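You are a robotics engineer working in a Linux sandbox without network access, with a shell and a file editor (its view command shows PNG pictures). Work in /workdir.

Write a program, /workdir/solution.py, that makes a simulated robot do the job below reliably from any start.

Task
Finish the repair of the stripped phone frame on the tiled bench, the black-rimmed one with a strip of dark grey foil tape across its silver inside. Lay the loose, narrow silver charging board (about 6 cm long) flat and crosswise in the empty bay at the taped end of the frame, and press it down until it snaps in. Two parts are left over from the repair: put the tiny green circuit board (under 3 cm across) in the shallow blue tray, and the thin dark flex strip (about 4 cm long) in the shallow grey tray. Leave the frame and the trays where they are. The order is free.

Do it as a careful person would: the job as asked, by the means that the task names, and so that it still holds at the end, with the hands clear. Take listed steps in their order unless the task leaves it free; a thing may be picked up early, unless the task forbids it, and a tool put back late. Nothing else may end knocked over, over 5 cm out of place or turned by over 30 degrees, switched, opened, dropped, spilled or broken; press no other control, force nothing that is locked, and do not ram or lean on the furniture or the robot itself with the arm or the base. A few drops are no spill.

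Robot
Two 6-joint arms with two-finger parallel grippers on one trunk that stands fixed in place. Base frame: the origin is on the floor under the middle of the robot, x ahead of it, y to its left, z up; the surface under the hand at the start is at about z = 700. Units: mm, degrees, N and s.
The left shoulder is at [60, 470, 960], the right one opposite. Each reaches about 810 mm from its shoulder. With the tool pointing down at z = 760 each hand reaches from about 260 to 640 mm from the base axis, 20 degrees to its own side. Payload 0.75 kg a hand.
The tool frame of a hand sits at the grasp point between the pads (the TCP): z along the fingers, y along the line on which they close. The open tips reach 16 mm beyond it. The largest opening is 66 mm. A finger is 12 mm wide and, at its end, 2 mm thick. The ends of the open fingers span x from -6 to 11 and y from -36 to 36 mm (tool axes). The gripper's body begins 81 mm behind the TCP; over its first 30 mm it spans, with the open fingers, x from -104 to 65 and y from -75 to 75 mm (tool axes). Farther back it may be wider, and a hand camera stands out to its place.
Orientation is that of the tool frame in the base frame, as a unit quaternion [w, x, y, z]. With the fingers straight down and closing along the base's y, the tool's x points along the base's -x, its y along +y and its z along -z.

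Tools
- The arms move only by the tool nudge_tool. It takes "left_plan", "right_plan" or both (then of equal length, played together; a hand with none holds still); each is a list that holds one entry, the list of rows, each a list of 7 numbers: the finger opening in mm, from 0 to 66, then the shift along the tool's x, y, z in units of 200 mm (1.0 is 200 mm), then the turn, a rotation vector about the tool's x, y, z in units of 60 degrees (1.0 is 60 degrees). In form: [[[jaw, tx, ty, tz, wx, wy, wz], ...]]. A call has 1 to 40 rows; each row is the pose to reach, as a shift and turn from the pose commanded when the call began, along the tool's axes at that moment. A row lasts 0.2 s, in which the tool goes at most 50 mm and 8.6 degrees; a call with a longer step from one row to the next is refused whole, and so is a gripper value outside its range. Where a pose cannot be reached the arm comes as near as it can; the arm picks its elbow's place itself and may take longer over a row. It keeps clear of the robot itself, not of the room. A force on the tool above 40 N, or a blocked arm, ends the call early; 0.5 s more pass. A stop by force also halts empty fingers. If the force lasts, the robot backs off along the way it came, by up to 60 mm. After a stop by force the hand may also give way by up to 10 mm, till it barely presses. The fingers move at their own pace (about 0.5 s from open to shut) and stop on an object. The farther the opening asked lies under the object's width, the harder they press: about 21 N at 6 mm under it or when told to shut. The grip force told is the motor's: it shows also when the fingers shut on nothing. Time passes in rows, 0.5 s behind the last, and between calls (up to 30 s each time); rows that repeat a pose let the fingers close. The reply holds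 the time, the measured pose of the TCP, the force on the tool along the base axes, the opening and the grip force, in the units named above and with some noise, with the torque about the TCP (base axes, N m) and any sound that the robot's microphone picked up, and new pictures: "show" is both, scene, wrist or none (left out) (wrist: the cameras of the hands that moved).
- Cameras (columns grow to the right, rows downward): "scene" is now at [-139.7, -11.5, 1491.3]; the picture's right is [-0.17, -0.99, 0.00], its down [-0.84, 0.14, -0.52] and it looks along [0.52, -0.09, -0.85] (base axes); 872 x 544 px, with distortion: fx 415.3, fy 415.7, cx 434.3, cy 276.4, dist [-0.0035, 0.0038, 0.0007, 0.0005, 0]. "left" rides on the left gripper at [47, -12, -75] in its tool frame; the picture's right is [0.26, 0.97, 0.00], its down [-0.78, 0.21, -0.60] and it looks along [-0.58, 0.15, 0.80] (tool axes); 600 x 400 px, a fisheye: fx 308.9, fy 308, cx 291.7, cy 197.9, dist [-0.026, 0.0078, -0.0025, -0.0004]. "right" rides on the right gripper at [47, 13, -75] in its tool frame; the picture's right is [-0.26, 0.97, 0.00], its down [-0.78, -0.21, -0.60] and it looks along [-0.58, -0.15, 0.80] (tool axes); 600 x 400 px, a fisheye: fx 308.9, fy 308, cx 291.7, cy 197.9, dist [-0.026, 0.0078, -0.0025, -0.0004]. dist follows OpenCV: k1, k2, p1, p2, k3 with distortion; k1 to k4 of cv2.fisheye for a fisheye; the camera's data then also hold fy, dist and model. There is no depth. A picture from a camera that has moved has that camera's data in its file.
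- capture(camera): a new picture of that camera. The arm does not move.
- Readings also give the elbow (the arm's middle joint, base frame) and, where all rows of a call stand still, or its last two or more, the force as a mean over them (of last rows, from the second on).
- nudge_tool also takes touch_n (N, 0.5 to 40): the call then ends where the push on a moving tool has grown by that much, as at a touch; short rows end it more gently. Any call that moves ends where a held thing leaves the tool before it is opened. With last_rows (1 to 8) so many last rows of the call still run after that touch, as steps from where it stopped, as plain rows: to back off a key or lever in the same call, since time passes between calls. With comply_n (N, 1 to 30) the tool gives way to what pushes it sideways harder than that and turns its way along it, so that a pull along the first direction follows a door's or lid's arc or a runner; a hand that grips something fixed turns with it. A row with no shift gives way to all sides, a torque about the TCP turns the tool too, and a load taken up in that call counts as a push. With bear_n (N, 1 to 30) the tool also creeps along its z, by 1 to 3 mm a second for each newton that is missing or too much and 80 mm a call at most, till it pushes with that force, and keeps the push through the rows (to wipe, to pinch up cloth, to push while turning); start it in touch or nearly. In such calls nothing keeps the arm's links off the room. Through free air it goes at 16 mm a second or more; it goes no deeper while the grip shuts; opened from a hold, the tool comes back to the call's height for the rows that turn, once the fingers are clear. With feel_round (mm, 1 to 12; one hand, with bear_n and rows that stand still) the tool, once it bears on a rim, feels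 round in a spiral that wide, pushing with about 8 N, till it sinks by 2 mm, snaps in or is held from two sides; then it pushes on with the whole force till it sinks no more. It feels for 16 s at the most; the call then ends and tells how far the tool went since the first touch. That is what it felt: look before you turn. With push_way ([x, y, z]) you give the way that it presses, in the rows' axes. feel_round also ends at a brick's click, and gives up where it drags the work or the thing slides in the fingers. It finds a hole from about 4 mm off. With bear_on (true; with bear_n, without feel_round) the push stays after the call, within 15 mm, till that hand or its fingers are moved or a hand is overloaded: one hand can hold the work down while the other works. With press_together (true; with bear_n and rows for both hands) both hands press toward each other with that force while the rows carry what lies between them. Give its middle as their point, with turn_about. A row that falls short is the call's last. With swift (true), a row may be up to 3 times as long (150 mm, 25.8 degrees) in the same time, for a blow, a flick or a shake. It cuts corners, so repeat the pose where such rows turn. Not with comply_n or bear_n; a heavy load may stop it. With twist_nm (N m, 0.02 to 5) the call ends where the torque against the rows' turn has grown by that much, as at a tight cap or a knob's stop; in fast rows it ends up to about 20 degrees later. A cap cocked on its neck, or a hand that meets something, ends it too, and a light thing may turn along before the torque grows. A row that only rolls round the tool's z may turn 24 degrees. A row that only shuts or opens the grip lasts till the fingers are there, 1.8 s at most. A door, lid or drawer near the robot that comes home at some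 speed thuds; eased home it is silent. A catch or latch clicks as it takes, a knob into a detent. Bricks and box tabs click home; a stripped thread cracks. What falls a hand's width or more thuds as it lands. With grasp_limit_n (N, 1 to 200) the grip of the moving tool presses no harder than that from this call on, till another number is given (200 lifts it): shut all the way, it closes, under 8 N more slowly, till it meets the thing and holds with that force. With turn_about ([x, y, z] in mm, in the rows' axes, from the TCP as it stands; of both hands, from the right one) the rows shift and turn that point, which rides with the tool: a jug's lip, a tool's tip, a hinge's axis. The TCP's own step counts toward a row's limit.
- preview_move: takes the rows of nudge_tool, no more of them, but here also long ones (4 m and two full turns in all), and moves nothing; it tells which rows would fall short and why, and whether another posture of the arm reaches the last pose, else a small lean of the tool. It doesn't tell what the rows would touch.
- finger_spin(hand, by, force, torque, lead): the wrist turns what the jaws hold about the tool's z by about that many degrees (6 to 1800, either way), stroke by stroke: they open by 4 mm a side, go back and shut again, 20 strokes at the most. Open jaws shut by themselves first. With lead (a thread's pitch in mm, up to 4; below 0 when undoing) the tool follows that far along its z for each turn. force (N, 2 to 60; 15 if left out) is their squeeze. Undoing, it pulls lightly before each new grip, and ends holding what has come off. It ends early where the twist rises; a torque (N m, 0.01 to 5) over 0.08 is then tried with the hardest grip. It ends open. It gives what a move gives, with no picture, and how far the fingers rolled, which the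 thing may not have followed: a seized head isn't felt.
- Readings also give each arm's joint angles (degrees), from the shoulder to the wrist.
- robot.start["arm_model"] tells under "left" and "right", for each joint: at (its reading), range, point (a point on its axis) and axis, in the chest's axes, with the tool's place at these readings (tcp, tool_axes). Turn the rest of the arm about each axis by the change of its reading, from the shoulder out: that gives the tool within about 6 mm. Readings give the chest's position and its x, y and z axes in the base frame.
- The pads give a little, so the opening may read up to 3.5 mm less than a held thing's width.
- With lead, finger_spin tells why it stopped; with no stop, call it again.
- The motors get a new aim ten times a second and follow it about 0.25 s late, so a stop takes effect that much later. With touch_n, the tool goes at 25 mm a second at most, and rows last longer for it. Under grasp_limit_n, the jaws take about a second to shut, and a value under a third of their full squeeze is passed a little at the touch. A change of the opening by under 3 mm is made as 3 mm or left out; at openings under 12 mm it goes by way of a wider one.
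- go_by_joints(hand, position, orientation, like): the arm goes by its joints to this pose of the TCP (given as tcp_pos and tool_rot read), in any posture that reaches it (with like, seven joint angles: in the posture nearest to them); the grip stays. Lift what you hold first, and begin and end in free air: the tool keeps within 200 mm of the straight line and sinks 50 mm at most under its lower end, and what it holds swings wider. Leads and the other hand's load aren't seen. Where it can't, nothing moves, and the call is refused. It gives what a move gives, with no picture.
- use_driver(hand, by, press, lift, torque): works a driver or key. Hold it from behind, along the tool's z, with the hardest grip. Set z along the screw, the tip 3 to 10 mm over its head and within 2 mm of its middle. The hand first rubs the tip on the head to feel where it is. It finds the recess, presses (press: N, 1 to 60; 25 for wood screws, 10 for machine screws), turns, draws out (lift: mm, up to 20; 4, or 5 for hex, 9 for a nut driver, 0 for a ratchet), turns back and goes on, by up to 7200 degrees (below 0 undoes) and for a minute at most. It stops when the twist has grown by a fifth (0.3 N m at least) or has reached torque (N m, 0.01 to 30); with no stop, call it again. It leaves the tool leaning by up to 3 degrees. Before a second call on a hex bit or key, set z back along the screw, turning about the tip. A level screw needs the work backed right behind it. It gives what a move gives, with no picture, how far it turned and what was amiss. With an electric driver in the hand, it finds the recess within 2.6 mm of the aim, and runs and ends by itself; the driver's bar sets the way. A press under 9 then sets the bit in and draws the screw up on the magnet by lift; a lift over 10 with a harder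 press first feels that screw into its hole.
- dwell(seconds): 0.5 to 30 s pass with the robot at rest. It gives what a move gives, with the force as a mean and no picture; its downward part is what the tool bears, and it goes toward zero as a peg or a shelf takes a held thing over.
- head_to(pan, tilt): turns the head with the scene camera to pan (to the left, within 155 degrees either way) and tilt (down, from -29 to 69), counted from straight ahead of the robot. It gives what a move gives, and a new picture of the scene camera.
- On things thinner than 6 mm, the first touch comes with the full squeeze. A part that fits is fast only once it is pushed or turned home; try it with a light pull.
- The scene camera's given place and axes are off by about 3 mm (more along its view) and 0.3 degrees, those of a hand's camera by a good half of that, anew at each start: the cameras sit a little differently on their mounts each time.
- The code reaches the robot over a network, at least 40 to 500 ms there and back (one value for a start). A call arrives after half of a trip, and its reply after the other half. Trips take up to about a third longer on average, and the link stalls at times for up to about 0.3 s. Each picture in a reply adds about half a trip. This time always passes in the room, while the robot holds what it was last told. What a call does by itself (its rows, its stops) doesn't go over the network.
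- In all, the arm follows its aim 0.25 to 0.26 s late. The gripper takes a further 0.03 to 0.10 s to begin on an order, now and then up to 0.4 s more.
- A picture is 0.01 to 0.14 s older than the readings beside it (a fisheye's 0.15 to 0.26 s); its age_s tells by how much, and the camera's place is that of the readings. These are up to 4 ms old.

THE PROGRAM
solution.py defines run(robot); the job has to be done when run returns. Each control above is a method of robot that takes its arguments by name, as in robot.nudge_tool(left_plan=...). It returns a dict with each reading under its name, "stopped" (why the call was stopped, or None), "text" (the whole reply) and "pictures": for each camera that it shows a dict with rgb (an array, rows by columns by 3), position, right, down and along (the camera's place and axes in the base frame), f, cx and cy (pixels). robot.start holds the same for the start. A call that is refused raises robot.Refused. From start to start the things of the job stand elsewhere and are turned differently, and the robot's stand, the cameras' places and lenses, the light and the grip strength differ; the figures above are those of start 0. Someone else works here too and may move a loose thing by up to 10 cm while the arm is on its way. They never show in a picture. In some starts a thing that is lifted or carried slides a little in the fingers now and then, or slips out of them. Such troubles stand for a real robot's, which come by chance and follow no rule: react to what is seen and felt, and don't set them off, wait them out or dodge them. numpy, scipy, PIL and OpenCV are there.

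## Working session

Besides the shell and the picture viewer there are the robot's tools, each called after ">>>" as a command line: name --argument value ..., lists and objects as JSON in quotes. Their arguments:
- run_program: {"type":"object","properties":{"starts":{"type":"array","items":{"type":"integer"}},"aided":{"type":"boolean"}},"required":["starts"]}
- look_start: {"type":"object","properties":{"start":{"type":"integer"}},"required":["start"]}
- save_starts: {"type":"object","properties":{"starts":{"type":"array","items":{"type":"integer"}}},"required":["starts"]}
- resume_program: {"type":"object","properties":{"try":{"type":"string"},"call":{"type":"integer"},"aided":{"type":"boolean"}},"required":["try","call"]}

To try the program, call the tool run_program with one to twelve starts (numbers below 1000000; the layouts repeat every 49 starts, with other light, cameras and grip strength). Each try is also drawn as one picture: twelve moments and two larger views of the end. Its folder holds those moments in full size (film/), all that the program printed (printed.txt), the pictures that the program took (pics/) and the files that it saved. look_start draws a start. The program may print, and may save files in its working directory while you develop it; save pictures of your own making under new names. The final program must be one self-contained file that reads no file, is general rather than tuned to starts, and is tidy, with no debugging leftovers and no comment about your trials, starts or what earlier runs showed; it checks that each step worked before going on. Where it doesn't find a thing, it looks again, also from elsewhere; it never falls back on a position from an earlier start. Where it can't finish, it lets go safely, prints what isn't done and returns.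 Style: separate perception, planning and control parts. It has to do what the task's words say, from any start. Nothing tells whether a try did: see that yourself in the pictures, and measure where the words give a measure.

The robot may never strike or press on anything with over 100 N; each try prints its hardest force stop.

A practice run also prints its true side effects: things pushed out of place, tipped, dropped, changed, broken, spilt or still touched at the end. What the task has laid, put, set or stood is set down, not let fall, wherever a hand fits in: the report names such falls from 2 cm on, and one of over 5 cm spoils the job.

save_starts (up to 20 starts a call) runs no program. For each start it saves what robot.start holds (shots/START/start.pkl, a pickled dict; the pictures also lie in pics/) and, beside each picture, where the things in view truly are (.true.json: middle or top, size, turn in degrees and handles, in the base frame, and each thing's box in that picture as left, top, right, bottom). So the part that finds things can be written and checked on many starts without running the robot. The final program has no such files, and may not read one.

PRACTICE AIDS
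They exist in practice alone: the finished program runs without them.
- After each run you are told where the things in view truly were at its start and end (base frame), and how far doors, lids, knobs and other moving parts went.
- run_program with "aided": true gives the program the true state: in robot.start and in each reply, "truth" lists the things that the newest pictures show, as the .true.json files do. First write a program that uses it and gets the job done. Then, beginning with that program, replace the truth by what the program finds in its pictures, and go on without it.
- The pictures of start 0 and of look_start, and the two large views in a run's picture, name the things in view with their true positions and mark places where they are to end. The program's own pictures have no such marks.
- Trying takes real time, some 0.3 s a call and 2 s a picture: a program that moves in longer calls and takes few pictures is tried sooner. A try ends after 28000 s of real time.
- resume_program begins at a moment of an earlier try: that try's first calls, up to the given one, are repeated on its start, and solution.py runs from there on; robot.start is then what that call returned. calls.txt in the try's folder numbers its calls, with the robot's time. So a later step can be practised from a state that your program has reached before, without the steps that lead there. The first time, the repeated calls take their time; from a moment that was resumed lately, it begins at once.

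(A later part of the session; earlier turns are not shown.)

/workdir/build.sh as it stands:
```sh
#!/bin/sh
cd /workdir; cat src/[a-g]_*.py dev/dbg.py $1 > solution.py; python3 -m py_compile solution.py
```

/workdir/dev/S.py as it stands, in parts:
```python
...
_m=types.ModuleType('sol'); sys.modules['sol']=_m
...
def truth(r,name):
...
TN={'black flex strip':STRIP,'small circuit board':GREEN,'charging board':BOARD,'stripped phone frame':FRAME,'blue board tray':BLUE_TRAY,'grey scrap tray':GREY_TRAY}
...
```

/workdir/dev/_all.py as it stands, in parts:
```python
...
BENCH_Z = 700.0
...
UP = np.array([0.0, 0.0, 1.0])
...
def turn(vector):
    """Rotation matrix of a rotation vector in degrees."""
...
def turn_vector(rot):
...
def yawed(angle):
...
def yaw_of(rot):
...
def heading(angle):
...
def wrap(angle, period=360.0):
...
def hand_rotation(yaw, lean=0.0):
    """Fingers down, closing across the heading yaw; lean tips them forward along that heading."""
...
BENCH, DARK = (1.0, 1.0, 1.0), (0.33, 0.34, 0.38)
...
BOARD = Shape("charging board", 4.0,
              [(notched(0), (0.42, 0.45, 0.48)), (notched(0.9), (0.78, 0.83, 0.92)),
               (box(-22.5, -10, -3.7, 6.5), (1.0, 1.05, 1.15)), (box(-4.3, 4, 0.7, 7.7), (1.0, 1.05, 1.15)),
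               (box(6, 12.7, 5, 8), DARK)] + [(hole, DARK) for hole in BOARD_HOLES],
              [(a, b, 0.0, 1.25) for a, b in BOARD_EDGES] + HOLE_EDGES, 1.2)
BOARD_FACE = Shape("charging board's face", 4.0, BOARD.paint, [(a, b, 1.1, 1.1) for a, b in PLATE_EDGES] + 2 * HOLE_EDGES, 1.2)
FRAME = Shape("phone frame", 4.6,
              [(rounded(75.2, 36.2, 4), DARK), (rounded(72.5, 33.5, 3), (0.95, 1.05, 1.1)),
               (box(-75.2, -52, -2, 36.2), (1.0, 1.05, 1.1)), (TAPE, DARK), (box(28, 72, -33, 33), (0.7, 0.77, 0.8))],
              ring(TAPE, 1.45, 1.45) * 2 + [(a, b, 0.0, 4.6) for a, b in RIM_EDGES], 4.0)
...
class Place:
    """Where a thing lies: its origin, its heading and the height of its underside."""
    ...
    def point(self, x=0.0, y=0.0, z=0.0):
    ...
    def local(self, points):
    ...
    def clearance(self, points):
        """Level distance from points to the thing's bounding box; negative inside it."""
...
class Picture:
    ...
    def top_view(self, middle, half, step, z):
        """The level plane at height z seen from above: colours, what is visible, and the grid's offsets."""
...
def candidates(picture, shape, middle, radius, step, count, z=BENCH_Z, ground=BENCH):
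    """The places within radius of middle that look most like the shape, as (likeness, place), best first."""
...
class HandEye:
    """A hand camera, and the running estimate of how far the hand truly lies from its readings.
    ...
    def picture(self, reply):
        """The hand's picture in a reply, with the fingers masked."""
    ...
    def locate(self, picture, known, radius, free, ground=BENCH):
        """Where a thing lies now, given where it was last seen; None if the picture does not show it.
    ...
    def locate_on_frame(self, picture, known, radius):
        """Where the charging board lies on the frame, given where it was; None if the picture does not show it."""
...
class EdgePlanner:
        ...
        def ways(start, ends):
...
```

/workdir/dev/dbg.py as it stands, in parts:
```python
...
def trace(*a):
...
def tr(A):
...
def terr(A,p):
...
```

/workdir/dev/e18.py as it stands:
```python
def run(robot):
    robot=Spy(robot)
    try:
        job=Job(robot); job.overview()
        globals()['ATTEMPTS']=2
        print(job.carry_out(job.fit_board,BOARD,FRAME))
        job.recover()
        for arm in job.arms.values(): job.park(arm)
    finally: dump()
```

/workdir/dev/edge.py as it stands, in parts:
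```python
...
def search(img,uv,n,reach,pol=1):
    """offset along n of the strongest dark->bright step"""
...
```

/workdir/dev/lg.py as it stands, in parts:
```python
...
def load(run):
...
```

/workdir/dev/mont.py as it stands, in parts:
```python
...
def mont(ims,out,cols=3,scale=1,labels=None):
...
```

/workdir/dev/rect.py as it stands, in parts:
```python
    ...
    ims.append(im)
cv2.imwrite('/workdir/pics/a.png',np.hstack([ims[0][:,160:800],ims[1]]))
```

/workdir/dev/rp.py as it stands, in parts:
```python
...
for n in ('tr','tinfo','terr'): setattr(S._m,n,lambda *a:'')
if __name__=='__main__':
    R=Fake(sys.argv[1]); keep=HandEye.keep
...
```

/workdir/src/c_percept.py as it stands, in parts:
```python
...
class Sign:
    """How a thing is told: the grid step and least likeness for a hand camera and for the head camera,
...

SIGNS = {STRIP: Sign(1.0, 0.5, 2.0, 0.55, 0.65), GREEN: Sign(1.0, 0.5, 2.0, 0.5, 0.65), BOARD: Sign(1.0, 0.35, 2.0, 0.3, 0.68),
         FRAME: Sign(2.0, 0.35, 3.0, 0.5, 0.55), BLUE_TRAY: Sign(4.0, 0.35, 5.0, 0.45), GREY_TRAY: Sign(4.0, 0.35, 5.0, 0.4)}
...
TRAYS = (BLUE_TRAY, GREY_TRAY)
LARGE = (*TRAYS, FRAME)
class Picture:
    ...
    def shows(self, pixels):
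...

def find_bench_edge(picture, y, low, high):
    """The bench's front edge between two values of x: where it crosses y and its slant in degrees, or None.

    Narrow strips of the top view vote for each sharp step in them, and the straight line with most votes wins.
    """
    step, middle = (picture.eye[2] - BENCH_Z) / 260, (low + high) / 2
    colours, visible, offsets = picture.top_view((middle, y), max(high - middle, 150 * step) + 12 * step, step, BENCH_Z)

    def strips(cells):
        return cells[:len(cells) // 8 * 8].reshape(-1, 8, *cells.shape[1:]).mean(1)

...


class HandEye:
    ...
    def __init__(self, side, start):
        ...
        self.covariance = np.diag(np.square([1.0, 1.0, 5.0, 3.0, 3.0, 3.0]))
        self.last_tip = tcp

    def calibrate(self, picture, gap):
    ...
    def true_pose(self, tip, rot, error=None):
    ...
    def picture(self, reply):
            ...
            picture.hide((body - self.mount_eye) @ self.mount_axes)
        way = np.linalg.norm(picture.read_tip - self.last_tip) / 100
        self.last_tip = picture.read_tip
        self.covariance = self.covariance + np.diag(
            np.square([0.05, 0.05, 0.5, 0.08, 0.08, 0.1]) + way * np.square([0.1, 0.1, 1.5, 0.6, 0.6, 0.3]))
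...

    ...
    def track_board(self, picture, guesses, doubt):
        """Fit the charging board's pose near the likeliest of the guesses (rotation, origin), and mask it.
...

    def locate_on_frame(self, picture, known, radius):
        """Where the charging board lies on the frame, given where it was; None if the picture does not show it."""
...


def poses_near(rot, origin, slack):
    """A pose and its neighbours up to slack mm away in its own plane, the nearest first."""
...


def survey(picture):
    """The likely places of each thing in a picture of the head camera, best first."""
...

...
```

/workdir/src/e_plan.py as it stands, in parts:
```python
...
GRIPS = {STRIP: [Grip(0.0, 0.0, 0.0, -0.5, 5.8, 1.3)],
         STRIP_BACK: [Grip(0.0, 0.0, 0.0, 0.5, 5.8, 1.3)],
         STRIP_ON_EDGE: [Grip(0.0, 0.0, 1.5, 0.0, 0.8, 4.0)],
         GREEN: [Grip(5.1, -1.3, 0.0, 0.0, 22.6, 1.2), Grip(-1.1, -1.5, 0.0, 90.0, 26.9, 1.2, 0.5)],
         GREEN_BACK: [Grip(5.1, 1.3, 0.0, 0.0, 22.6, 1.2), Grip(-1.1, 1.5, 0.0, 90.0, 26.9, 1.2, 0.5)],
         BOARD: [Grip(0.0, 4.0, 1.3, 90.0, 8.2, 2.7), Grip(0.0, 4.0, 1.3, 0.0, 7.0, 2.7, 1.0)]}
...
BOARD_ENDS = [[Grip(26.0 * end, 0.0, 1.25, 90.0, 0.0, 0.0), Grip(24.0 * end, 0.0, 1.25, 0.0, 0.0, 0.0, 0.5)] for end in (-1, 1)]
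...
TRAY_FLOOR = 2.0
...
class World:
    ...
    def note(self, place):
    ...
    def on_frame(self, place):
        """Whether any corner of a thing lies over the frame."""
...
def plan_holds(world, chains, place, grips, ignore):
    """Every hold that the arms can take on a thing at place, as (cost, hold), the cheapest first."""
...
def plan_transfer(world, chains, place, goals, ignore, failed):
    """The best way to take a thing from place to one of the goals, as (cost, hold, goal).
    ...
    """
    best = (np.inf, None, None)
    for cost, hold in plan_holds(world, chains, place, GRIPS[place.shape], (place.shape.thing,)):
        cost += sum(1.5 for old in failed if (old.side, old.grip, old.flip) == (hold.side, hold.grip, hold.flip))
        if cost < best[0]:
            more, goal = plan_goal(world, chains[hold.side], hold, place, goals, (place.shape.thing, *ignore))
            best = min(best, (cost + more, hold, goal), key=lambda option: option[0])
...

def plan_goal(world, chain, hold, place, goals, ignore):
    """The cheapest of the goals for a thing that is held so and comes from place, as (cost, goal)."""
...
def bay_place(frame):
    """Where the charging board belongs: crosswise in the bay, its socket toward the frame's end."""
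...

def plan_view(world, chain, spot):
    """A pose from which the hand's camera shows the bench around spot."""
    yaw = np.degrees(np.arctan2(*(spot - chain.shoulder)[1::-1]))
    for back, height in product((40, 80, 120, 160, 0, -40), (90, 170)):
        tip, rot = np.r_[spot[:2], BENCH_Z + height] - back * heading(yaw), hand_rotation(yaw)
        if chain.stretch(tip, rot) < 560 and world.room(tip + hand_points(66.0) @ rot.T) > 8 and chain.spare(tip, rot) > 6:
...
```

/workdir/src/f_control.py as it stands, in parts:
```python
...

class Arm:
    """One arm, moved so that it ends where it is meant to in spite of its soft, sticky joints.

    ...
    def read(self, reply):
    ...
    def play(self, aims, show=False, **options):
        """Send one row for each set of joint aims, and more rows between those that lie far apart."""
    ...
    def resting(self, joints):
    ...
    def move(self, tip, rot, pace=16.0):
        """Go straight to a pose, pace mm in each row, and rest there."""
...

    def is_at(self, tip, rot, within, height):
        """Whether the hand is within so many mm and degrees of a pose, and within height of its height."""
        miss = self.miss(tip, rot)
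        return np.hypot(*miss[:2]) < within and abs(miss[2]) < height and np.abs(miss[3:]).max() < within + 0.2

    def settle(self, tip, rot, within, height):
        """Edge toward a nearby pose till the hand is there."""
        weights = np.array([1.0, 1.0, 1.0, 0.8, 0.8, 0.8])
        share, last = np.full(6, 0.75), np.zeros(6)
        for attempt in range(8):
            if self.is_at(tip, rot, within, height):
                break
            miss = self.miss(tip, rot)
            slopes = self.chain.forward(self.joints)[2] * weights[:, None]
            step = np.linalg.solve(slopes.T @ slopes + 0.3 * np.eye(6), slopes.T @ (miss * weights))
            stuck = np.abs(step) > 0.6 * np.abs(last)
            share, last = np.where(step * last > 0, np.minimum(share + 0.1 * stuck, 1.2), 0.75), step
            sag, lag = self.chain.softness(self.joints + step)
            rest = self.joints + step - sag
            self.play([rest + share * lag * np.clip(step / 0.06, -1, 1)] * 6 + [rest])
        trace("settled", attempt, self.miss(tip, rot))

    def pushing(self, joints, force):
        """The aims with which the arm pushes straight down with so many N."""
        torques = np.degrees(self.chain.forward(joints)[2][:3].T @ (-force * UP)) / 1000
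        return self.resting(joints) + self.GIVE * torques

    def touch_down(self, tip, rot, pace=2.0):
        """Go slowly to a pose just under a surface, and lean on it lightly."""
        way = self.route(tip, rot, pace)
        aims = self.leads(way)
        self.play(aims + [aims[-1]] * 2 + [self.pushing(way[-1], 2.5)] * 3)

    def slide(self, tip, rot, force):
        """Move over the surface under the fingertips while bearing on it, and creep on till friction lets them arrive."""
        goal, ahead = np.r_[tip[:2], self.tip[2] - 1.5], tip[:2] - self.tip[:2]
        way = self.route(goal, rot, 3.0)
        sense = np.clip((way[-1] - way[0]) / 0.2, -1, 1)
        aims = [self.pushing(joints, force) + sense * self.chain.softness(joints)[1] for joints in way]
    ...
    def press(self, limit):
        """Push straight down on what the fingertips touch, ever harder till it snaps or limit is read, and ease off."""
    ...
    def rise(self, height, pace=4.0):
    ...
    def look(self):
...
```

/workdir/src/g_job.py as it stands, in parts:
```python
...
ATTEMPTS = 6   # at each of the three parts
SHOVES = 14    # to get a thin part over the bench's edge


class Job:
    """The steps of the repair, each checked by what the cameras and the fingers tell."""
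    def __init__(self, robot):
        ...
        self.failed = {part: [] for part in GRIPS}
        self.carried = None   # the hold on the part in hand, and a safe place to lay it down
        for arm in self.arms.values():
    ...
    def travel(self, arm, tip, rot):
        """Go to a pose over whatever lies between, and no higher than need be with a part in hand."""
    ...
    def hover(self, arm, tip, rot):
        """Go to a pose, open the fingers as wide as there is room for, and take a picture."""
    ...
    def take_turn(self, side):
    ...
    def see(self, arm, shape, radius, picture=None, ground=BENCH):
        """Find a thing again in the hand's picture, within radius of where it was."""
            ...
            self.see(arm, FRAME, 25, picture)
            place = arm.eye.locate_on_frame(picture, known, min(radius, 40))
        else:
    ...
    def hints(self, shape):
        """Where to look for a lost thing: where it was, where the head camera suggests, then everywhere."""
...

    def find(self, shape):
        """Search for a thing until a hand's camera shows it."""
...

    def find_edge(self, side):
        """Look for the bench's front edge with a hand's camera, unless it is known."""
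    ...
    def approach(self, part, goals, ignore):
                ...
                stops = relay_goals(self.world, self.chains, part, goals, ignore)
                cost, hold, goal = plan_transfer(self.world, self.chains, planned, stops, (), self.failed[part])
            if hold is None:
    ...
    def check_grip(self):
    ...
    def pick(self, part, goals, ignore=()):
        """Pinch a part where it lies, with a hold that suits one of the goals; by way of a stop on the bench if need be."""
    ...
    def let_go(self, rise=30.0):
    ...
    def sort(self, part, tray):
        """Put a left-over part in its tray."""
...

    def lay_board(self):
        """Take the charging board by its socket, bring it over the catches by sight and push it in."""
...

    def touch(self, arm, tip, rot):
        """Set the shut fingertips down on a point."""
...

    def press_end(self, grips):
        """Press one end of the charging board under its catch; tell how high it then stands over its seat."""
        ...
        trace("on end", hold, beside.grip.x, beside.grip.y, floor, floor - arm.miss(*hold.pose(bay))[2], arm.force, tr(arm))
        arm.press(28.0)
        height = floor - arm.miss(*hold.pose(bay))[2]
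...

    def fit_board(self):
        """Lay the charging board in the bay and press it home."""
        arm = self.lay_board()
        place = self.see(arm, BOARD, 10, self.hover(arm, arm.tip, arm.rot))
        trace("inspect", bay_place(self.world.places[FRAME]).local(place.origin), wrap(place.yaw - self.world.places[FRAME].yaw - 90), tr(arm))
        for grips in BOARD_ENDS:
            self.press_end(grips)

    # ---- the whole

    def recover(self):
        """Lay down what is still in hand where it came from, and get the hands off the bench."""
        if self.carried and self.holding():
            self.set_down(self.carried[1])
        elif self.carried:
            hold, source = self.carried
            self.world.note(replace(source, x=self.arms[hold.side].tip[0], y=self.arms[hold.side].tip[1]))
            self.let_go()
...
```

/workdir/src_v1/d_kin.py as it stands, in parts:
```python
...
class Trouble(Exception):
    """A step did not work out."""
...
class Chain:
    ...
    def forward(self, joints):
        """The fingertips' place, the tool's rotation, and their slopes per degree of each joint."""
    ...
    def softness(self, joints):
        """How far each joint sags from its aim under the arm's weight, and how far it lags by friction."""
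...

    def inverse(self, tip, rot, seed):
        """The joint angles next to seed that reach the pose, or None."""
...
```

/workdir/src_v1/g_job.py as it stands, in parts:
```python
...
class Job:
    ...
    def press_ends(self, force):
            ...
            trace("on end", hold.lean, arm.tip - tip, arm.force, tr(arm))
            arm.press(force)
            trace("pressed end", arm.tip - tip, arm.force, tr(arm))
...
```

```bash
cd /workdir/dev && grep -h "track" ../runs/029_*/say.txt ../runs/030_*/say.txt | sed -e 's/np.float64(\([^)]*\))/\1/g' | awk '{print substr($(NF-1),1,4), substr($NF,1,4)}' | tr '\n' ';'; echo; cat > t7.py <<'EOF'
# locate_on_frame on start pictures (no board on the frame) and on run pictures
from S import *
import S,time
last=[]
S._m.trace=lambda *a: last.append(a[1]) if a[0]=='track' else None
for run in ('027_1','027_6','028_14','028_19','028_0','030_0','030_3','030_4'):
    L=load(run); eyes={s:HandEye(s,L[0][2]) for s in('left','right')}; n=0
    for i,(_,kw,r) in enumerate(L[1:],2):
        for s,p in r.get('pictures',{}).items():
            f=truth(r,'stripped phone frame')
            if s=='scene' or not f or n>3: continue
            e=eyes[s]; e.error=np.zeros(6); e.covariance=np.diag(np.square([1.0, 1.0, 5.0, 3.0, 3.0, 3.0])); pic=e.picture(r)
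            if np.linalg.norm(pic.eye[:2]-f['centre'][:2])>130 or r[s+'_finger_force']>3: continue
            F=e.locate(pic,Place(FRAME,*f['centre'][:2],f['yaw']),40,lambda p:True)
            if F is None: continue
            n+=1; t0=time.time(); b=truth(r,'charging board'); on=b and F.clearance(np.array(b['centre']))<5
            pl=e.locate_on_frame(pic,Place(BOARD,F.x,F.y,F.yaw+90,703),90)
            print(run,i,s,'h%.0f'%(pic.eye[2]-700),'ON' if on else '--',pl and (F.local(pl.origin),round(wrap(pl.yaw-F.yaw))),last[-1] and np.array(last[-1][1:]),'%.1fs'%(time.time()-t0))
EOF
python3 t7.py
```

```text
0.81 0.80;0.81 0.66;0.81 0.71;0.81 0.70;0.81 0.75;0.81 0.82;0.81 0.71;0.81 0.73;0.81 0.72;0.81 0.78;0.81 0.63;0.81 0.71;1.0, 0.75;0.77 0.89;0.77 0.80;0.77 0.73;0.77 0.78;0.77 0.78;0.77 0.81;0.77 0.78;0.77 0.85;0.77 0.77;1.0, 0.77;
028_19 8 right h188 -- (array([36.92, 27.14,  2.85]), 0) [0.6  0.55] 2.0s
030_3 50 left h114 ON None [0.56 0.45] 1.7s
030_3 52 left h114 ON None [0.48 0.36] 2.0s
030_3 65 left h113 ON None [0.57 0.43] 1.8s
030_4 80 left h116 ON None [0.46 0.29] 1.9s
030_4 82 left h114 ON None [0.52 0.27] 2.1s
030_4 97 left h119 ON None [0.57 0.39] 2.0s
```

```bash
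cd /workdir/dev && cat > t8.py <<'EOF'
from S import *
import S,time
def edge_cands(picture, shape, middle, radius, z, count, step=0.5, sig=1.0,soft=0.04):
    half=int(shape.radius/step)+1
    colours,visible,offsets=picture.top_view(middle,radius+(half+1)*step,step,z)
    grey=cv2.GaussianBlur(np.log(colours.mean(2,dtype=np.float32)+10),(0,0),sig)
    slope=np.dstack(np.gradient(grey)[::-1])*visible[...,None]
    slope/=np.linalg.norm(slope,axis=2,keepdims=True)+soft
    best=[]
    for yaw in range(0,360,2):
        R=yawed(yaw)[:2,:2]; pattern=np.zeros((2*half+1,2*half+1,2),np.float32)
        cols,rows=(shape.spots@R.T/step+half).round().astype(int).T
        np.add.at(pattern,(rows,cols),(shape.ways[:,::-1]*[1,-1])@R.T)
        sc=cv2.matchTemplate(slope.astype(np.float32),pattern,cv2.TM_CCORR)/len(rows)
        row,col=np.unravel_index(sc.argmax(),sc.shape)
        best.append((sc[row,col],Place(shape,middle[0]+offsets[col+half],middle[1]+offsets[row+half],yaw,z)))
    return sorted(best,key=lambda a:-a[0])[:count]
if __name__=='__main__':
  ims=[]
  for run in ('028_19','030_0','030_3','030_4'):
    L=load(run); eyes={s:HandEye(s,L[0][2]) for s in('left','right')}; n=0
    for i,(_,kw,r) in enumerate(L[1:],2):
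        for s,p in r.get('pictures',{}).items():
            f=truth(r,'stripped phone frame')
            if s=='scene' or not f or n>3: continue
            e=eyes[s]; e.error=np.zeros(6); e.covariance=np.diag(np.square([1.0, 1.0, 5.0, 3.0, 3.0, 3.0])); pic=e.picture(r)
            if np.linalg.norm(pic.eye[:2]-f['centre'][:2])>130 or r[s+'_finger_force']>3: continue
            F=e.locate(pic,Place(FRAME,*f['centre'][:2],f['yaw']),40,lambda p:True)
            if F is None: continue
            n+=1; b=truth(r,'charging board'); on=b and F.clearance(np.array(b['centre']))<5
            print(run,i,'ON' if on else '--')
            fmt=lambda c:[(round(float(a),2),*F.local(p.origin)[:2].round().astype(int).tolist(),round(wrap(p.yaw-F.yaw))) for a,p in c]
            for g in (DARK,): print('   ',fmt(candidates(pic,BOARD,F.origin,80,1.0,3,702.5,g)))
            t0=time.time(); print('  E',fmt(edge_cands(pic,BOARD_FACE,F.origin,80,703,4)),round(time.time()-t0,1))
            ims.append(pic.top_view(F.origin,90,0.4,703)[0][::-1,:,::-1])
  mont(ims,'/workdir/pics/a.png',4,0.8,[str(i) for i in range(len(ims))])
EOF
python3 t8.py
```

```text
028_19 8 --
    [(0.51, 26, 44, 178), (0.5, 1, -26, 178), (0.49, -22, -3, 89)]
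  E [(0.34, 26, -5, 90), (0.34, 9, -25, 0), (0.33, 43, -5, 86), (0.32, 25, 10, 92)] 2.5
030_3 50 ON
    [(0.5, -62, 0, 87), (0.48, -22, 1, 91), (0.48, -6, -44, -2)]
  E [(0.77, -63, 0, 89), (0.72, -62, 1, 91), (0.53, -62, 1, -91), (0.5, -62, 0, 87)] 2.4
030_3 52 ON
    [(0.57, -63, -1, 91), (0.47, -63, -20, -91), (0.46, -48, 44, 180)]
  E [(0.55, -62, 1, 89), (0.54, -63, 0, 91), (0.44, -62, -5, -91), (0.43, -62, 0, 87)] 2.6
030_3 65 ON
    [(0.49, -63, 1, 88), (0.48, 19, -44, -2), (0.45, -4, -44, -2)]
  E [(0.41, -62, 0, 89), (0.4, -62, 0, 91), (0.39, -64, 0, 87), (0.38, -61, 0, 93)] 2.7
030_4 80 ON
    [(0.5, -22, -2, 91), (0.47, 1, -25, -1), (0.46, -21, 23, 88)]
  E [(0.69, -63, 0, 91), (0.6, -63, 0, 89), (0.5, -62, 0, 93), (0.46, -60, 0, -95)] 2.7
030_4 82 ON
    [(0.51, -63, -1, 91), (0.5, -21, -2, 91), (0.43, -21, -2, -91)]
  E [(0.41, -63, 0, 90), (0.38, -21, -3, -90), (0.38, -22, -3, -88), (0.37, -60, 0, -96)] 2.6
030_4 97 ON
    [(0.47, 1, -25, -179), (0.45, 11, -25, -1), (0.44, -22, -2, 88)]
  E [(0.5, -63, 0, 89), (0.5, -63, 0, 91), (0.43, -61, 0, 95), (0.39, -57, 1, 103)] 2.7
```

```bash
cd /workdir/dev && cat > t9.py <<'EOF'
from S import *
import S,time
for run in ('027_1','027_6','028_14','028_19','028_0'):
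    L=load(run); eyes={s:HandEye(s,L[0][2]) for s in('left','right')}
    for i,(_,kw,r) in enumerate(L[1:],2):
        for s,p in r.get('pictures',{}).items():
          for nm in ('blue board tray','grey scrap tray'):
            f=truth(r,nm)
            if s=='scene' or not f: continue
            T=Place(TN[nm],*f['centre'][:2],f['yaw'])
            if T.clearance(np.array(r[s+'_tcp_pos']))>0: continue
            pic=eyes[s].picture(r)
            c=candidates(pic,T.shape,T.origin,130,4.0,3)
            print(run,i,nm[:4],'h%.0f'%(pic.eye[2]-700),[(round(a,2),round(p.x-T.x),round(p.y-T.y),round(wrap(p.yaw-T.yaw,180))) for a,p in c])
EOF
python3 t9.py
```

```text
027_1 66 grey h127 [(0.47, -4, 0, 2), (0.34, 8, 48, 85), (0.3, 60, -104, -1)]
027_1 128 blue h128 [(0.51, 0, 16, -4), (0.38, 0, -52, 7), (0.3, 120, 16, 0)]
027_6 70 grey h132 [(0.53, -8, -8, 4), (0.42, -100, -8, 8), (0.34, -92, -128, 0)]
027_6 158 blue h133 [(0.48, 0, 12, 0), (0.33, 4, -56, 11), (0.28, 120, 16, 4)]
028_14 67 grey h135 [(0.52, 0, 4, -5), (0.37, 24, 52, -9), (0.35, -124, -112, 88)]
028_14 203 blue h143 [(0.4, -4, 0, 8), (0.34, -124, -16, 8), (0.34, -132, 48, 8)]
028_19 70 grey h138 [(0.52, 0, 0, 1), (0.41, 16, 48, -3), (0.34, 116, -44, 1)]
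028_19 218 blue h141 [(0.39, 4, -16, 4), (0.36, -20, 36, -86), (0.31, 12, 104, 1)]
028_0 99 grey h132 [(0.43, 4, 0, 3), (0.3, -76, -132, 89), (0.29, -112, 40, 3)]
028_0 225 blue h130 [(0.43, -32, 24, -79), (0.34, 124, 24, 11), (0.33, 96, 80, 11)]
```

```bash
cd /workdir && cp -r src src_v2 && python3 - <<'EOF'
import re
def sub(f,a,b):
    s=open(f).read(); assert s.count(a)==1,(f,a,s.count(a)); open(f,'w').write(s.replace(a,b))
# kinematics
sub('src/d_kin.py','''    def inverse(self, tip, rot, seed):''','''    def step(self, joints, miss, moving):
        """The change of the moving joints that best makes up a small miss of the pose, and the miss that is left."""
        slopes = self.forward(joints)[2] * np.isin(range(6), moving)
        weighted = slopes.T * [1.0, 1.0, 1.0, 0.4, 0.4, 0.7]
        step = np.linalg.solve(weighted @ slopes + 0.2 * np.eye(6), weighted @ miss)
        return step, miss - slopes @ step

    def inverse(self, tip, rot, seed):''')
# control
s=open('src/f_control.py').read()
a=s.index('    def is_at(self'); b=s.index('    def pushing(self')
s=s[:a]+'''    def is_at(self, tip, rot, within, height):
        return is_small(self.miss(tip, rot), within, height)

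    def leading(self, step, share=1.0):
        """The aims that make the joints take a small step."""
        sag, lag = self.chain.softness(self.joints + step)
        return self.joints + step - sag + share * lag * np.clip(step / 0.06, -1, 1)

    def settle(self, tip, rot, within, height):
        """Edge toward a nearby pose till the hand is there; with the wrist alone, which sticks least, if that will do."""
        share, last = np.full(6, 0.75), np.zeros(6)
        for attempt in range(8):
            if self.is_at(tip, rot, within, height):
                break
            step, left = self.chain.step(self.joints, self.miss(tip, rot), WRIST)
            if not is_small(left, within, height):
                step, _ = self.chain.step(self.joints, self.miss(tip, rot), range(6))
            stuck = np.abs(step) > 0.6 * np.abs(last)
            share, last = np.where(step * last > 0, np.minimum(share + 0.1 * stuck, 1.2), 0.75), step
            self.play([self.leading(step, share)] * 6 + [self.resting(self.joints + step)])
        trace("settled", attempt, self.miss(tip, rot))

    def lower(self, tip, rot):
        """Let the hand down toward a pose in short steps, the wrist keeping it in line, till something bears it."""
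        top, stalls = self.tip[2], 0
        for count in range(20):
            miss, height = self.miss(tip, rot), self.tip[2]
            if miss[2] > -0.5 or stalls == 2:
                break
            step, _ = self.chain.step(self.joints, np.r_[miss[:2], max(miss[2], -1.4), miss[3:]], (SHOULDER, *WRIST))
            aim = self.leading(step, 0.85)
            if count:
                aim[SHOULDER] = self.aim[SHOULDER] + step[SHOULDER]
            self.play([aim] * 3)
            stalls = stalls + 1 if top - 2 > self.tip[2] > height - 0.4 else 0
            trace("lower", self.miss(tip, rot))

'''+s[b:]
s=s.replace('''class Arm:
''','''SHOULDER, WRIST = 1, (3, 4, 5)   # which of the moving joints


def is_small(miss, within, height):
    """Whether the miss of a pose is within so many mm sideways and degrees, and within height upward."""
    return np.hypot(*miss[:2]) < within and abs(miss[2]) < height and (np.abs(miss[3:]) < within + np.array([0.8, 0.8, 0.2])).all()


class Arm:
''',1)
open('src/f_control.py','w').write(s)
# perception
s=open('src/c_percept.py').read()
s=s.replace('''def find_bench_edge(''','''def edge_candidates(picture, shape, middle, radius, z):
    """The places within radius of middle at which a shape's edges meet those of the picture best, whatever the ground."""
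    step, found = 0.5, []
    half = int(shape.radius / step) + 1
    colours, visible, offsets = picture.top_view(middle, radius + (half + 1) * step, step, z + shape.top.mean())
    grey = cv2.GaussianBlur(np.log(colours.mean(2, dtype=np.float32) + 10), (0, 0), 1.0)
    slopes = np.dstack(np.gradient(grey)[::-1]) * visible[..., None]
    slopes /= np.linalg.norm(slopes, axis=2, keepdims=True) + 0.04
    for yaw in range(0, 360, 2):
        rot, pattern = yawed(yaw)[:2, :2], np.zeros((2 * half + 1, 2 * half + 1, 2), np.float32)
        cols, rows = (shape.spots @ rot.T / step + half).round().astype(int).T
        np.add.at(pattern, (rows, cols), (shape.ways[:, ::-1] * [1, -1]) @ rot.T / len(rows))
        scores = cv2.matchTemplate(slopes, pattern, cv2.TM_CCORR)
        row, col = np.unravel_index(scores.argmax(), scores.shape)
        found.append((scores[row, col], Place(shape, middle[0] + offsets[col + half], middle[1] + offsets[row + half], yaw, z)))
    found.sort(key=lambda option: -option[0])
    trace("edge likeness", [(round(float(a), 2), round(p.x), round(p.y), round(p.yaw)) for a, p in found[:4]])
    return [place for likeness, place in found[:5] if likeness > 0.37]


def find_bench_edge(''',1)
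a=s.index('    def locate_on_frame'); b=s.index('def poses_near')
s=s[:a]+'''    def locate_on_frame(self, picture, middle, radius):
        """Where the charging board lies on the frame, within radius of middle; None if the picture does not show it."""
        found = edge_candidates(picture, BOARD_FACE, middle, radius, BENCH_Z + 2.5)
        pose = self.track_board(picture, [(yawed(place.yaw), place.origin) for place in found], 2.5)
        return pose and Place(BOARD, *pose[1][:2], yaw_of(pose[0]), max(pose[1][2], BENCH_Z + 1))


'''+s[b:]
s=s.replace('BOARD: Sign(1.0, 0.35,','BOARD: Sign(1.0, 0.44,')
s=s.replace('''        way = np.linalg.norm(picture.read_tip - self.last_tip) / 100
        self.last_tip = picture.read_tip
''','''        way = np.linalg.norm(picture.read_tip - self.last_tip) / 100 + np.linalg.norm(turn_vector(picture.read_rot @ self.last_rot.T)) / 15
        self.last_tip, self.last_rot = picture.read_tip, picture.read_rot
''').replace("self.last_tip = tcp\n","self.last_tip, self.last_rot = tcp, rot\n")
s=s.replace('''def survey(picture):''','''class BoardInHand:
    """The charging board's pose in the fingers, followed by sight as it may slide there."""

    def __init__(self, place, tip, rot):
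        self.rot, self.origin = rot.T @ yawed(place.yaw), rot.T @ (place.origin - tip)

    def pose(self, tip, rot):
        return rot @ self.rot, tip + rot @ self.origin

    def hand_pose(self, place, height):
        """The pose of the hand that holds the board level, so high over a place."""
        rot = yawed(place.yaw) @ self.rot.T
        return place.origin + height * UP - rot @ self.origin, rot

    def follow(self, eye, picture):
        """Take in a picture, and tell whether the board shows in it. Its height and tilt show less well and count half."""
        facing, at = self.pose(*eye.true_pose(picture.read_tip, picture.read_rot))
        seen = eye.track_board(picture, poses_near(facing, at, 4), 1.0)
        if seen:
            self.origin = self.origin + self.rot @ ((seen[1] - at) @ facing * [1.0, 1.0, 0.4])
            self.rot = self.rot @ turn(turn_vector(facing.T @ seen[0]) * [0.3, 0.4, 1.0])
        return seen is not None


def survey(picture):''',1)
open('src/c_percept.py','w').write(s)

# job
s=open('src/g_job.py').read()
a=s.index('    def lay_board(self)'); b=s.index('    def touch(self')
s=s[:a]+'''    def sight_bay(self, arm, board, radius):
        """See the board in the hand and the frame in one picture; give the place of the board's seat."""
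        picture = arm.look()
        self.check_grip()
        if not board.follow(arm.eye, picture):
            raise Trouble("the charging board does not show in the hand")
        bay = bay_place(self.see(arm, FRAME, radius, picture))
        trace("over bay", bay.local(board.pose(arm.tip, arm.rot)[1]), wrap(yaw_of(board.pose(arm.tip, arm.rot)[0]) - bay.yaw), tr(arm))
        return bay

    def lay_board(self):
        """Take the charging board by its socket, set it on the catches by sight and push it in."""
        bay = self.pick(BOARD, [(0.0, bay_place(self.world.places[FRAME]))], (FRAME,))
        hold, source = self.carried
        arm, board = self.arms[hold.side], BoardInHand(source, *hold.pose(source))
        board.follow(arm.eye, arm.look())
        self.travel(arm, *board.hand_pose(bay, 22.0))
        bay = self.sight_bay(arm, board, 110)
        for count in range(6):
            arm.move(*board.hand_pose(bay, 11.0), 4.0)
            bay = self.sight_bay(arm, board, 10)
            arm.settle(*board.hand_pose(bay, 10.0), 1.0, 2.2)
            arm.lower(*board.hand_pose(replace(bay, x=bay.point(*OFFSET)[0], y=bay.point(*OFFSET)[1]), 1.5))
            bay = self.sight_bay(arm, board, 10)
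            along, across, _ = np.abs(bay.local(board.pose(arm.tip, arm.rot)[1]) - [*OFFSET, 0])
            if along < 0.7 + 0.1 * count and across < 1.4:
                break
            arm.rise(7.0, 2.0)
        try:
            arm.press(24.0)
            trace("pressed", arm.miss(*board.hand_pose(bay, 0)), arm.force, tr(arm))
        finally:
            self.world.note(bay)
            self.let_go(16.0)
        self.see(arm, BOARD, 25, self.hover(arm, arm.tip, arm.rot))
        if not self.in_bay():
            raise Trouble("the charging board does not lie in the bay")

    def in_bay(self):
        bay, board = bay_place(self.world.places[FRAME]), self.world.places[BOARD]
        along, across, _ = np.abs(bay.local(board.origin))
        trace("inspect", bay.local(board.origin), wrap(board.yaw - bay.yaw))
        return along < 2.2 and across < 3.2 and abs(wrap(board.yaw - bay.yaw)) < 7

'''+s[b:]
s=s.replace('def press_end(self, grips):','def press_end(self, grips, force):').replace('arm.press(28.0)','arm.press(force)')
a=s.index('    def fit_board(self)'); b=s.index('    # ---- the whole')
s=s[:a]+'''    def fit_board(self):
        """Lay the charging board in the bay and press it home. If it neither snaps nor sinks, lay it afresh."""
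        for count in range(3):
            if count or not self.in_bay():
                self.lay_board()
            ends = BOARD_ENDS
            for force in (26.0, 32.0):
                ends = [grips for grips in ends if self.press_end(grips, force) > SEATED]
            self.seated = not ends
            if self.seated:
                return
            if any(arm.snaps for arm in self.arms.values()):
                break
            self.find(BOARD)
        raise Trouble("an end of the charging board stands too high")

'''+s[b:]
s=s.replace('''SHOVES = 14    # to get a thin part over the bench's edge
''','''SHOVES = 14    # to get a thin part over the bench's edge
SEATED = 0.9   # the most by which an end of the charging board may be felt to stand over its seat
OFFSET = (0.0, 0.0)
''')
s=s.replace('''        self.carried = None   #''','''        self.seated = False
        self.carried = None   #''')
s=s.replace("arm.eye.locate_on_frame(picture, known, min(radius, 40))","arm.eye.locate_on_frame(picture, known.origin, min(radius, 40))")
a=s.index('    def find(self, shape)'); b=s.index('    def find_edge(')
s=s[:a]+'''    def search(self, hint, heights):
        """Look around a hint with a hand's camera: on the frame, the bench and in the trays. None if nothing shows."""
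        arm, places = self.take_turn("left" if hint.y > 0 else "right"), self.world.places
        picture = self.hover(arm, *plan_view(self.world, arm.chain, hint.origin, heights))
        near = [shape for shape in LARGE if hint.shape not in LARGE and shape in places and places[shape].clearance(hint.origin) < 60]
        if hint.shape is BOARD and FRAME in near and (frame := arm.eye.locate(picture, places[FRAME], 60, self.world.is_free)):
            self.world.note(frame)
            place = arm.eye.locate_on_frame(picture, frame.origin, 90)
            if place and self.world.on_frame(place):
                return place
        for z, ground in [(BENCH_Z, BENCH)] + [(BENCH_Z + TRAY_FLOOR, tray.paint[-1][1]) for tray in near if tray in TRAYS]:
            if place := arm.eye.locate(picture, replace(hint, z=z), 130, self.world.is_free, ground):
                return place
        return None

    def find(self, shape):
        """Search for a thing until a hand's camera shows it, and a small one again from close by."""
        for hint in self.hints(shape):
            place = self.search(hint, (90, 170))
            if place and shape not in LARGE:
                place = self.search(place, (45, 90, 170))
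            if place:
                self.world.note(place)
                trace("found", place, [terr(arm, place) for arm in self.arms.values()])
                return
        raise Trouble(f"the {shape.name} is nowhere to be seen")

'''+s[b:]
open('src/g_job.py','w').write(s)
sub('src/e_plan.py','def plan_view(world, chain, spot):','def plan_view(world, chain, spot, heights):')
sub('src/e_plan.py','''    for back, height in product((40, 80, 120, 160, 0, -40), (90, 170)):
        tip, rot = np.r_[spot[:2], BENCH_Z + height] - back * heading(yaw), hand_rotation(yaw)''','''    for back, height in product((0.45, 0.9, 1.35, 1.8, 0.0, -0.45), heights):
        tip, rot = np.r_[spot[:2], BENCH_Z + height] - back * min(height, 90) * heading(yaw), hand_rotation(yaw)''')
EOF
./build.sh dev/e18.py; grep -n "WRIST" src/*.py
```

```text
src/d_kin.py:19:    WRIST = 200.0   # from the wrist to the fingertips
src/d_kin.py:110:        return np.linalg.norm(tip - self.WRIST * rot[:, 2] - self.shoulder)
src/f_control.py:3:SHOULDER, WRIST = 1, (3, 4, 5)   # which of the moving joints
src/f_control.py:116:            step, left = self.chain.step(self.joints, self.miss(tip, rot), WRIST)
src/f_control.py:131:            step, _ = self.chain.step(self.joints, np.r_[miss[:2], max(miss[2], -1.4), miss[3:]], (SHOULDER, *WRIST))
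```

```bash
cd /workdir && python3 - <<'EOF'
def sub(f,a,b):
    s=open(f).read(); assert s.count(a)==1,(f,a,s.count(a)); open(f,'w').write(s.replace(a,b))
sub('src/e_plan.py','''    best = (np.inf, None, None)
    for cost, hold in plan_holds(world, chains, place, GRIPS[place.shape], (place.shape.thing,)):''','''    best, ignore = (np.inf, None, None), (place.shape.thing, *ignore)
    for cost, hold in plan_holds(world, chains, place, GRIPS[place.shape], ignore):''')
sub('src/e_plan.py','hold, place, goals, (place.shape.thing, *ignore))','hold, place, goals, ignore)')
sub('src/g_job.py',"cost, hold, goal = plan_transfer(self.world, self.chains, planned, stops, (), self.failed[part])","cost, hold, goal = plan_transfer(self.world, self.chains, planned, stops, ignore, self.failed[part])")
EOF
./build.sh dev/e18.py
```

```text
(no output)
```

>>> run_program --starts '[0,3,7]' --aided true

```text
start 0: the program ran to its end; ended at 232 s after 86 calls; force stops 0; side effects: none; picture: runs/032_start0/film.png
truly, at the start (base frame, mm): stripped phone frame middle [500.0, 3.0, 703.0], turned -2.0 degrees; small circuit board middle [363.0, 246.0, 701.0], turned -124.0 degrees; board tray top [494.0, 214.0, 702.0], turned -76.0 degrees; black flex strip middle [433.0, -221.0, 701.0], turned 90.0 degrees; scrap tray top [589.0, -258.0, 702.0], turned 62.0 degrees; charging board middle [470.0, 80.0, 702.0], turned -90.0 degrees; blue board tray middle [494.0, 214.0, 712.0], turned -76.0 degrees; foil tape tail middle [463.0, 24.0, 702.0], turned to 0.2 degrees (shut 0.0, open 100.0); foil tape tail middle [462.0, 8.0, 702.0], turned to -0.2 degrees (shut 0.0, open 100.0); foil tape strip middle [461.0, -11.0, 702.0], turned -2.0 degrees; grey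 scrap tray middle [589.0, -258.0, 712.0], turned 62.0 degrees; empty red can middle [666.0, 404.0, 768.0], turned -132.0 degrees
truly, at the end (base frame, mm): stripped phone frame middle [496.0, 2.0, 703.0], turned -1.0 degrees; small circuit board middle [363.0, 246.0, 701.0], turned -124.0 degrees; board tray top [494.0, 214.0, 702.0], turned -76.0 degrees; black flex strip middle [433.0, -221.0, 701.0], turned 90.0 degrees; scrap tray top [589.0, -258.0, 702.0], turned 62.0 degrees; blue board tray middle [494.0, 214.0, 712.0], turned -76.0 degrees; grey scrap tray middle [589.0, -258.0, 712.0], turned 62.0 degrees; near board catch middle [433.0, -29.0, 703.0], slid to 0.8 (shut 0.0, open 1.0); far board catch middle [434.0, 36.0, 703.0], slid to 0.8 (shut 0.0, open 1.0); empty red can middle [666.0, 404.0, 768.0], turned -132.0 degrees; foil tape tail middle [458.0, 23.0, 702.0], turned to 0.2 degrees (shut 0.0, open 100.0); foil tape strip middle [457.0, -13.0, 702.0], turned -1.0 degrees; charging board middle [434.0, 3.0, 705.0], turned -1.0 degrees; foil tape tail middle [458.0, 7.0, 702.0], turned to -0.2 degrees (shut 0.0, open 100.0)
truly, parts that move: foil tape tail turns from 0 (shut) to 100 (open) degrees: 0.2 at the start, 0.2 to 0.2 on the way, 0.2 at the end; foil tape tail turns from 0 (shut) to 100 (open) degrees: -0.2 at the start, -0.2 to -0.2 on the way, -0.2 at the end; far board catch slides from 0 (shut) to 1 (open) mm: -0 at the start, -0 to 0.9 on the way, 0.8 at the end; near board catch slides from 0 (shut) to 1 (open) mm: -0 at the start, -0 to 0.8 on the way, 0.8 at the end; foil tape tail turns from 0 (shut) to 100 (open) degrees: -0.2 at the start, -0.2 to -0.2 on the way, -0.2 at the end; foil tape tail turns from 0 (shut) to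 100 (open) degrees: -0.2 at the start, -0.2 to -0.2 on the way, -0.2 at the end; foil tape tail turns from 0 (shut) to 100 (open) degrees: 0.2 at the start, 0.2 to 0.2 on the way, 0.2 at the end; foil tape tail turns from 0 (shut) to 100 (open) degrees: -0.2 at the start, -0.2 to -0.2 on the way, -0.2 at the end
the charging board is not where it was

start 3: the program ran to its end; ended at 226 s after 84 calls; force stops 0; side effects: none; picture: runs/032_start3/film.png
truly, at the start (base frame, mm): stripped phone frame middle [425.0, 24.0, 703.0], turned -17.0 degrees; small circuit board middle [371.0, 284.0, 701.0], turned -152.0 degrees; board tray top [500.0, 270.0, 702.0], turned -90.0 degrees; black flex strip middle [280.0, -149.0, 701.0], turned 126.0 degrees; scrap tray top [412.0, -234.0, 702.0], turned 3.0 degrees; charging board middle [370.0, 180.0, 702.0], turned -90.0 degrees; blue board tray middle [500.0, 270.0, 712.0], turned -90.0 degrees; foil tape tail middle [394.0, 54.0, 702.0], turned to 0.2 degrees (shut 0.0, open 100.0); foil tape tail middle [390.0, 39.0, 702.0], turned to -0.2 degrees (shut 0.0, open 100.0); near board catch middle [356.0, 12.0, 703.0], slid to -0.0 (shut 0.0, open 1.0); foil tape strip middle [384.0, 20.0, 702.0], turned -17.0 degrees; empty red can middle [566.0, 504.0, 768.0], turned -132.0 degrees; grey scrap tray middle [412.0, -234.0, 712.0], turned 3.0 degrees; white backlight panel middle [667.0, 376.0, 713.0], turned -128.0 degrees; small ivory phone shell middle [679.0, 351.0, 709.0], turned -95.0 degrees; black phone back cover middle [709.0, 317.0, 702.0], turned -52.0 degrees
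truly, at the end (base frame, mm): stripped phone frame middle [424.0, 24.0, 703.0], turned -16.0 degrees; small circuit board middle [371.0, 284.0, 701.0], turned -152.0 degrees; board tray top [500.0, 270.0, 702.0], turned -90.0 degrees; black flex strip middle [280.0, -149.0, 701.0], turned 126.0 degrees; scrap tray top [412.0, -234.0, 702.0], turned 3.0 degrees; grey scrap tray middle [412.0, -234.0, 712.0], turned 3.0 degrees; blue board tray middle [500.0, 270.0, 712.0], turned -90.0 degrees; far board catch middle [373.0, 72.0, 703.0], slid to -0.0 (shut 0.0, open 1.0); foil tape tail middle [393.0, 53.0, 702.0], turned to 0.2 degrees (shut 0.0, open 100.0); charging board middle [364.0, 41.0, 704.0], turned -16.0 degrees; foil tape tail middle [388.0, 38.0, 702.0], turned to -0.2 degrees (shut 0.0, open 100.0); empty red can middle [566.0, 504.0, 768.0], turned -132.0 degrees; foil tape strip middle [383.0, 19.0, 702.0], turned -16.0 degrees; narrow charger lead tip middle [593.0, -393.0, 703.0], turned 179.0 degrees; gold phone back cover middle [809.0, -168.0, 961.0], turned -147.0 degrees
truly, parts that move: foil tape tail turns from 0 (shut) to 100 (open) degrees: 0.2 at the start, 0.2 to 0.2 on the way, 0.2 at the end; foil tape tail turns from 0 (shut) to 100 (open) degrees: -0.2 at the start, -0.2 to -0.2 on the way, -0.2 at the end; near board catch slides from 0 (shut) to 1 (open) mm: -0 at the start, -0 to 0.8 on the way, -0 at the end; far board catch slides from 0 (shut) to 1 (open) mm: -0 at the start, -0 to -0 on the way, -0 at the end; foil tape tail turns from 0 (shut) to 100 (open) degrees: -0.2 at the start, -0.2 to -0.2 on the way, -0.2 at the end; foil tape tail turns from 0 (shut) to 100 (open) degrees: 0.2 at the start, 0.2 to 0.2 on the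 way, 0.2 at the end; foil tape tail turns from 0 (shut) to 100 (open) degrees: -0.2 at the start, -0.2 to -0.2 on the way, -0.2 at the end; foil tape tail turns from 0 (shut) to 100 (open) degrees: 0.2 at the start, 0.2 to 0.2 on the way, 0.2 at the end
None

start 7: the program ran to its end; ended at 155 s after 40 calls; force stops 0; side effects: none; picture: runs/032_start7/film.png
truly, at the start (base frame, mm): stripped phone frame middle [403.0, -36.0, 703.0], turned -34.0 degrees; small circuit board middle [319.0, 261.0, 701.0], turned -48.0 degrees; board tray top [478.0, 253.0, 702.0], turned 2.0 degrees; black flex strip middle [280.0, -167.0, 701.0], turned 148.0 degrees; scrap tray top [432.0, -257.0, 702.0], turned -80.0 degrees; blue board tray middle [478.0, 253.0, 712.0], turned 2.0 degrees; grey scrap tray middle [432.0, -257.0, 712.0], turned -80.0 degrees; foil tape strip middle [362.0, -28.0, 702.0], turned -34.0 degrees; near board catch middle [333.0, -28.0, 703.0], slid to -0.0 (shut 0.0, open 1.0); foil tape tail middle [374.0, -12.0, 702.0], turned to -0.2 degrees (shut 0.0, open 100.0); empty red can middle [566.0, 404.0, 768.0], turned -132.0 degrees; foil tape tail middle [382.0, 2.0, 702.0], turned to 0.2 degrees (shut 0.0, open 100.0); charging board middle [370.0, 80.0, 702.0], turned -90.0 degrees; white backlight panel middle [667.0, 276.0, 713.0], turned -128.0 degrees; small ivory phone shell middle [679.0, 251.0, 709.0], turned -95.0 degrees; white tablet back cover middle [681.0, 322.0, 707.0], turned -89.0 degrees
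truly, at the end (base frame, mm): stripped phone frame middle [403.0, -36.0, 703.0], turned -34.0 degrees; small circuit board middle [319.0, 261.0, 701.0], turned -48.0 degrees; board tray top [478.0, 253.0, 702.0], turned 2.0 degrees; black flex strip middle [280.0, -167.0, 701.0], turned 148.0 degrees; scrap tray top [432.0, -257.0, 702.0], turned -80.0 degrees; grey scrap tray middle [432.0, -257.0, 712.0], turned -80.0 degrees; blue board tray middle [478.0, 253.0, 712.0], turned 2.0 degrees; empty red can middle [566.0, 404.0, 768.0], turned -132.0 degrees; charging board middle [384.0, 77.0, 702.0], turned -93.0 degrees; foil tape strip middle [362.0, -28.0, 702.0], turned -34.0 degrees; far board catch middle [368.0, 25.0, 703.0], slid to -0.0 (shut 0.0, open 1.0); foil tape tail middle [374.0, -12.0, 702.0], turned to -0.2 degrees (shut 0.0, open 100.0); foil tape tail middle [382.0, 2.0, 702.0], turned to 0.2 degrees (shut 0.0, open 100.0); gold phone back cover middle [809.0, -268.0, 961.0], turned -147.0 degrees; white backlight panel middle [667.0, 276.0, 713.0], turned -128.0 degrees
truly, parts that move: near board catch slides from 0 (shut) to 1 (open) mm: -0 at the start, -0 to -0 on the way, -0 at the end; foil tape tail turns from 0 (shut) to 100 (open) degrees: -0.2 at the start, -0.2 to -0.2 on the way, -0.2 at the end; foil tape tail turns from 0 (shut) to 100 (open) degrees: 0.2 at the start, 0.2 to 0.2 on the way, 0.2 at the end; far board catch slides from 0 (shut) to 1 (open) mm: -0 at the start, -0 to -0 on the way, -0 at the end; curved tweezers arm turns from 0 (shut) to 4 (open) degrees: -0 at the start, -0 to -0 on the way, -0 at the end
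the charging board is not where it was
```

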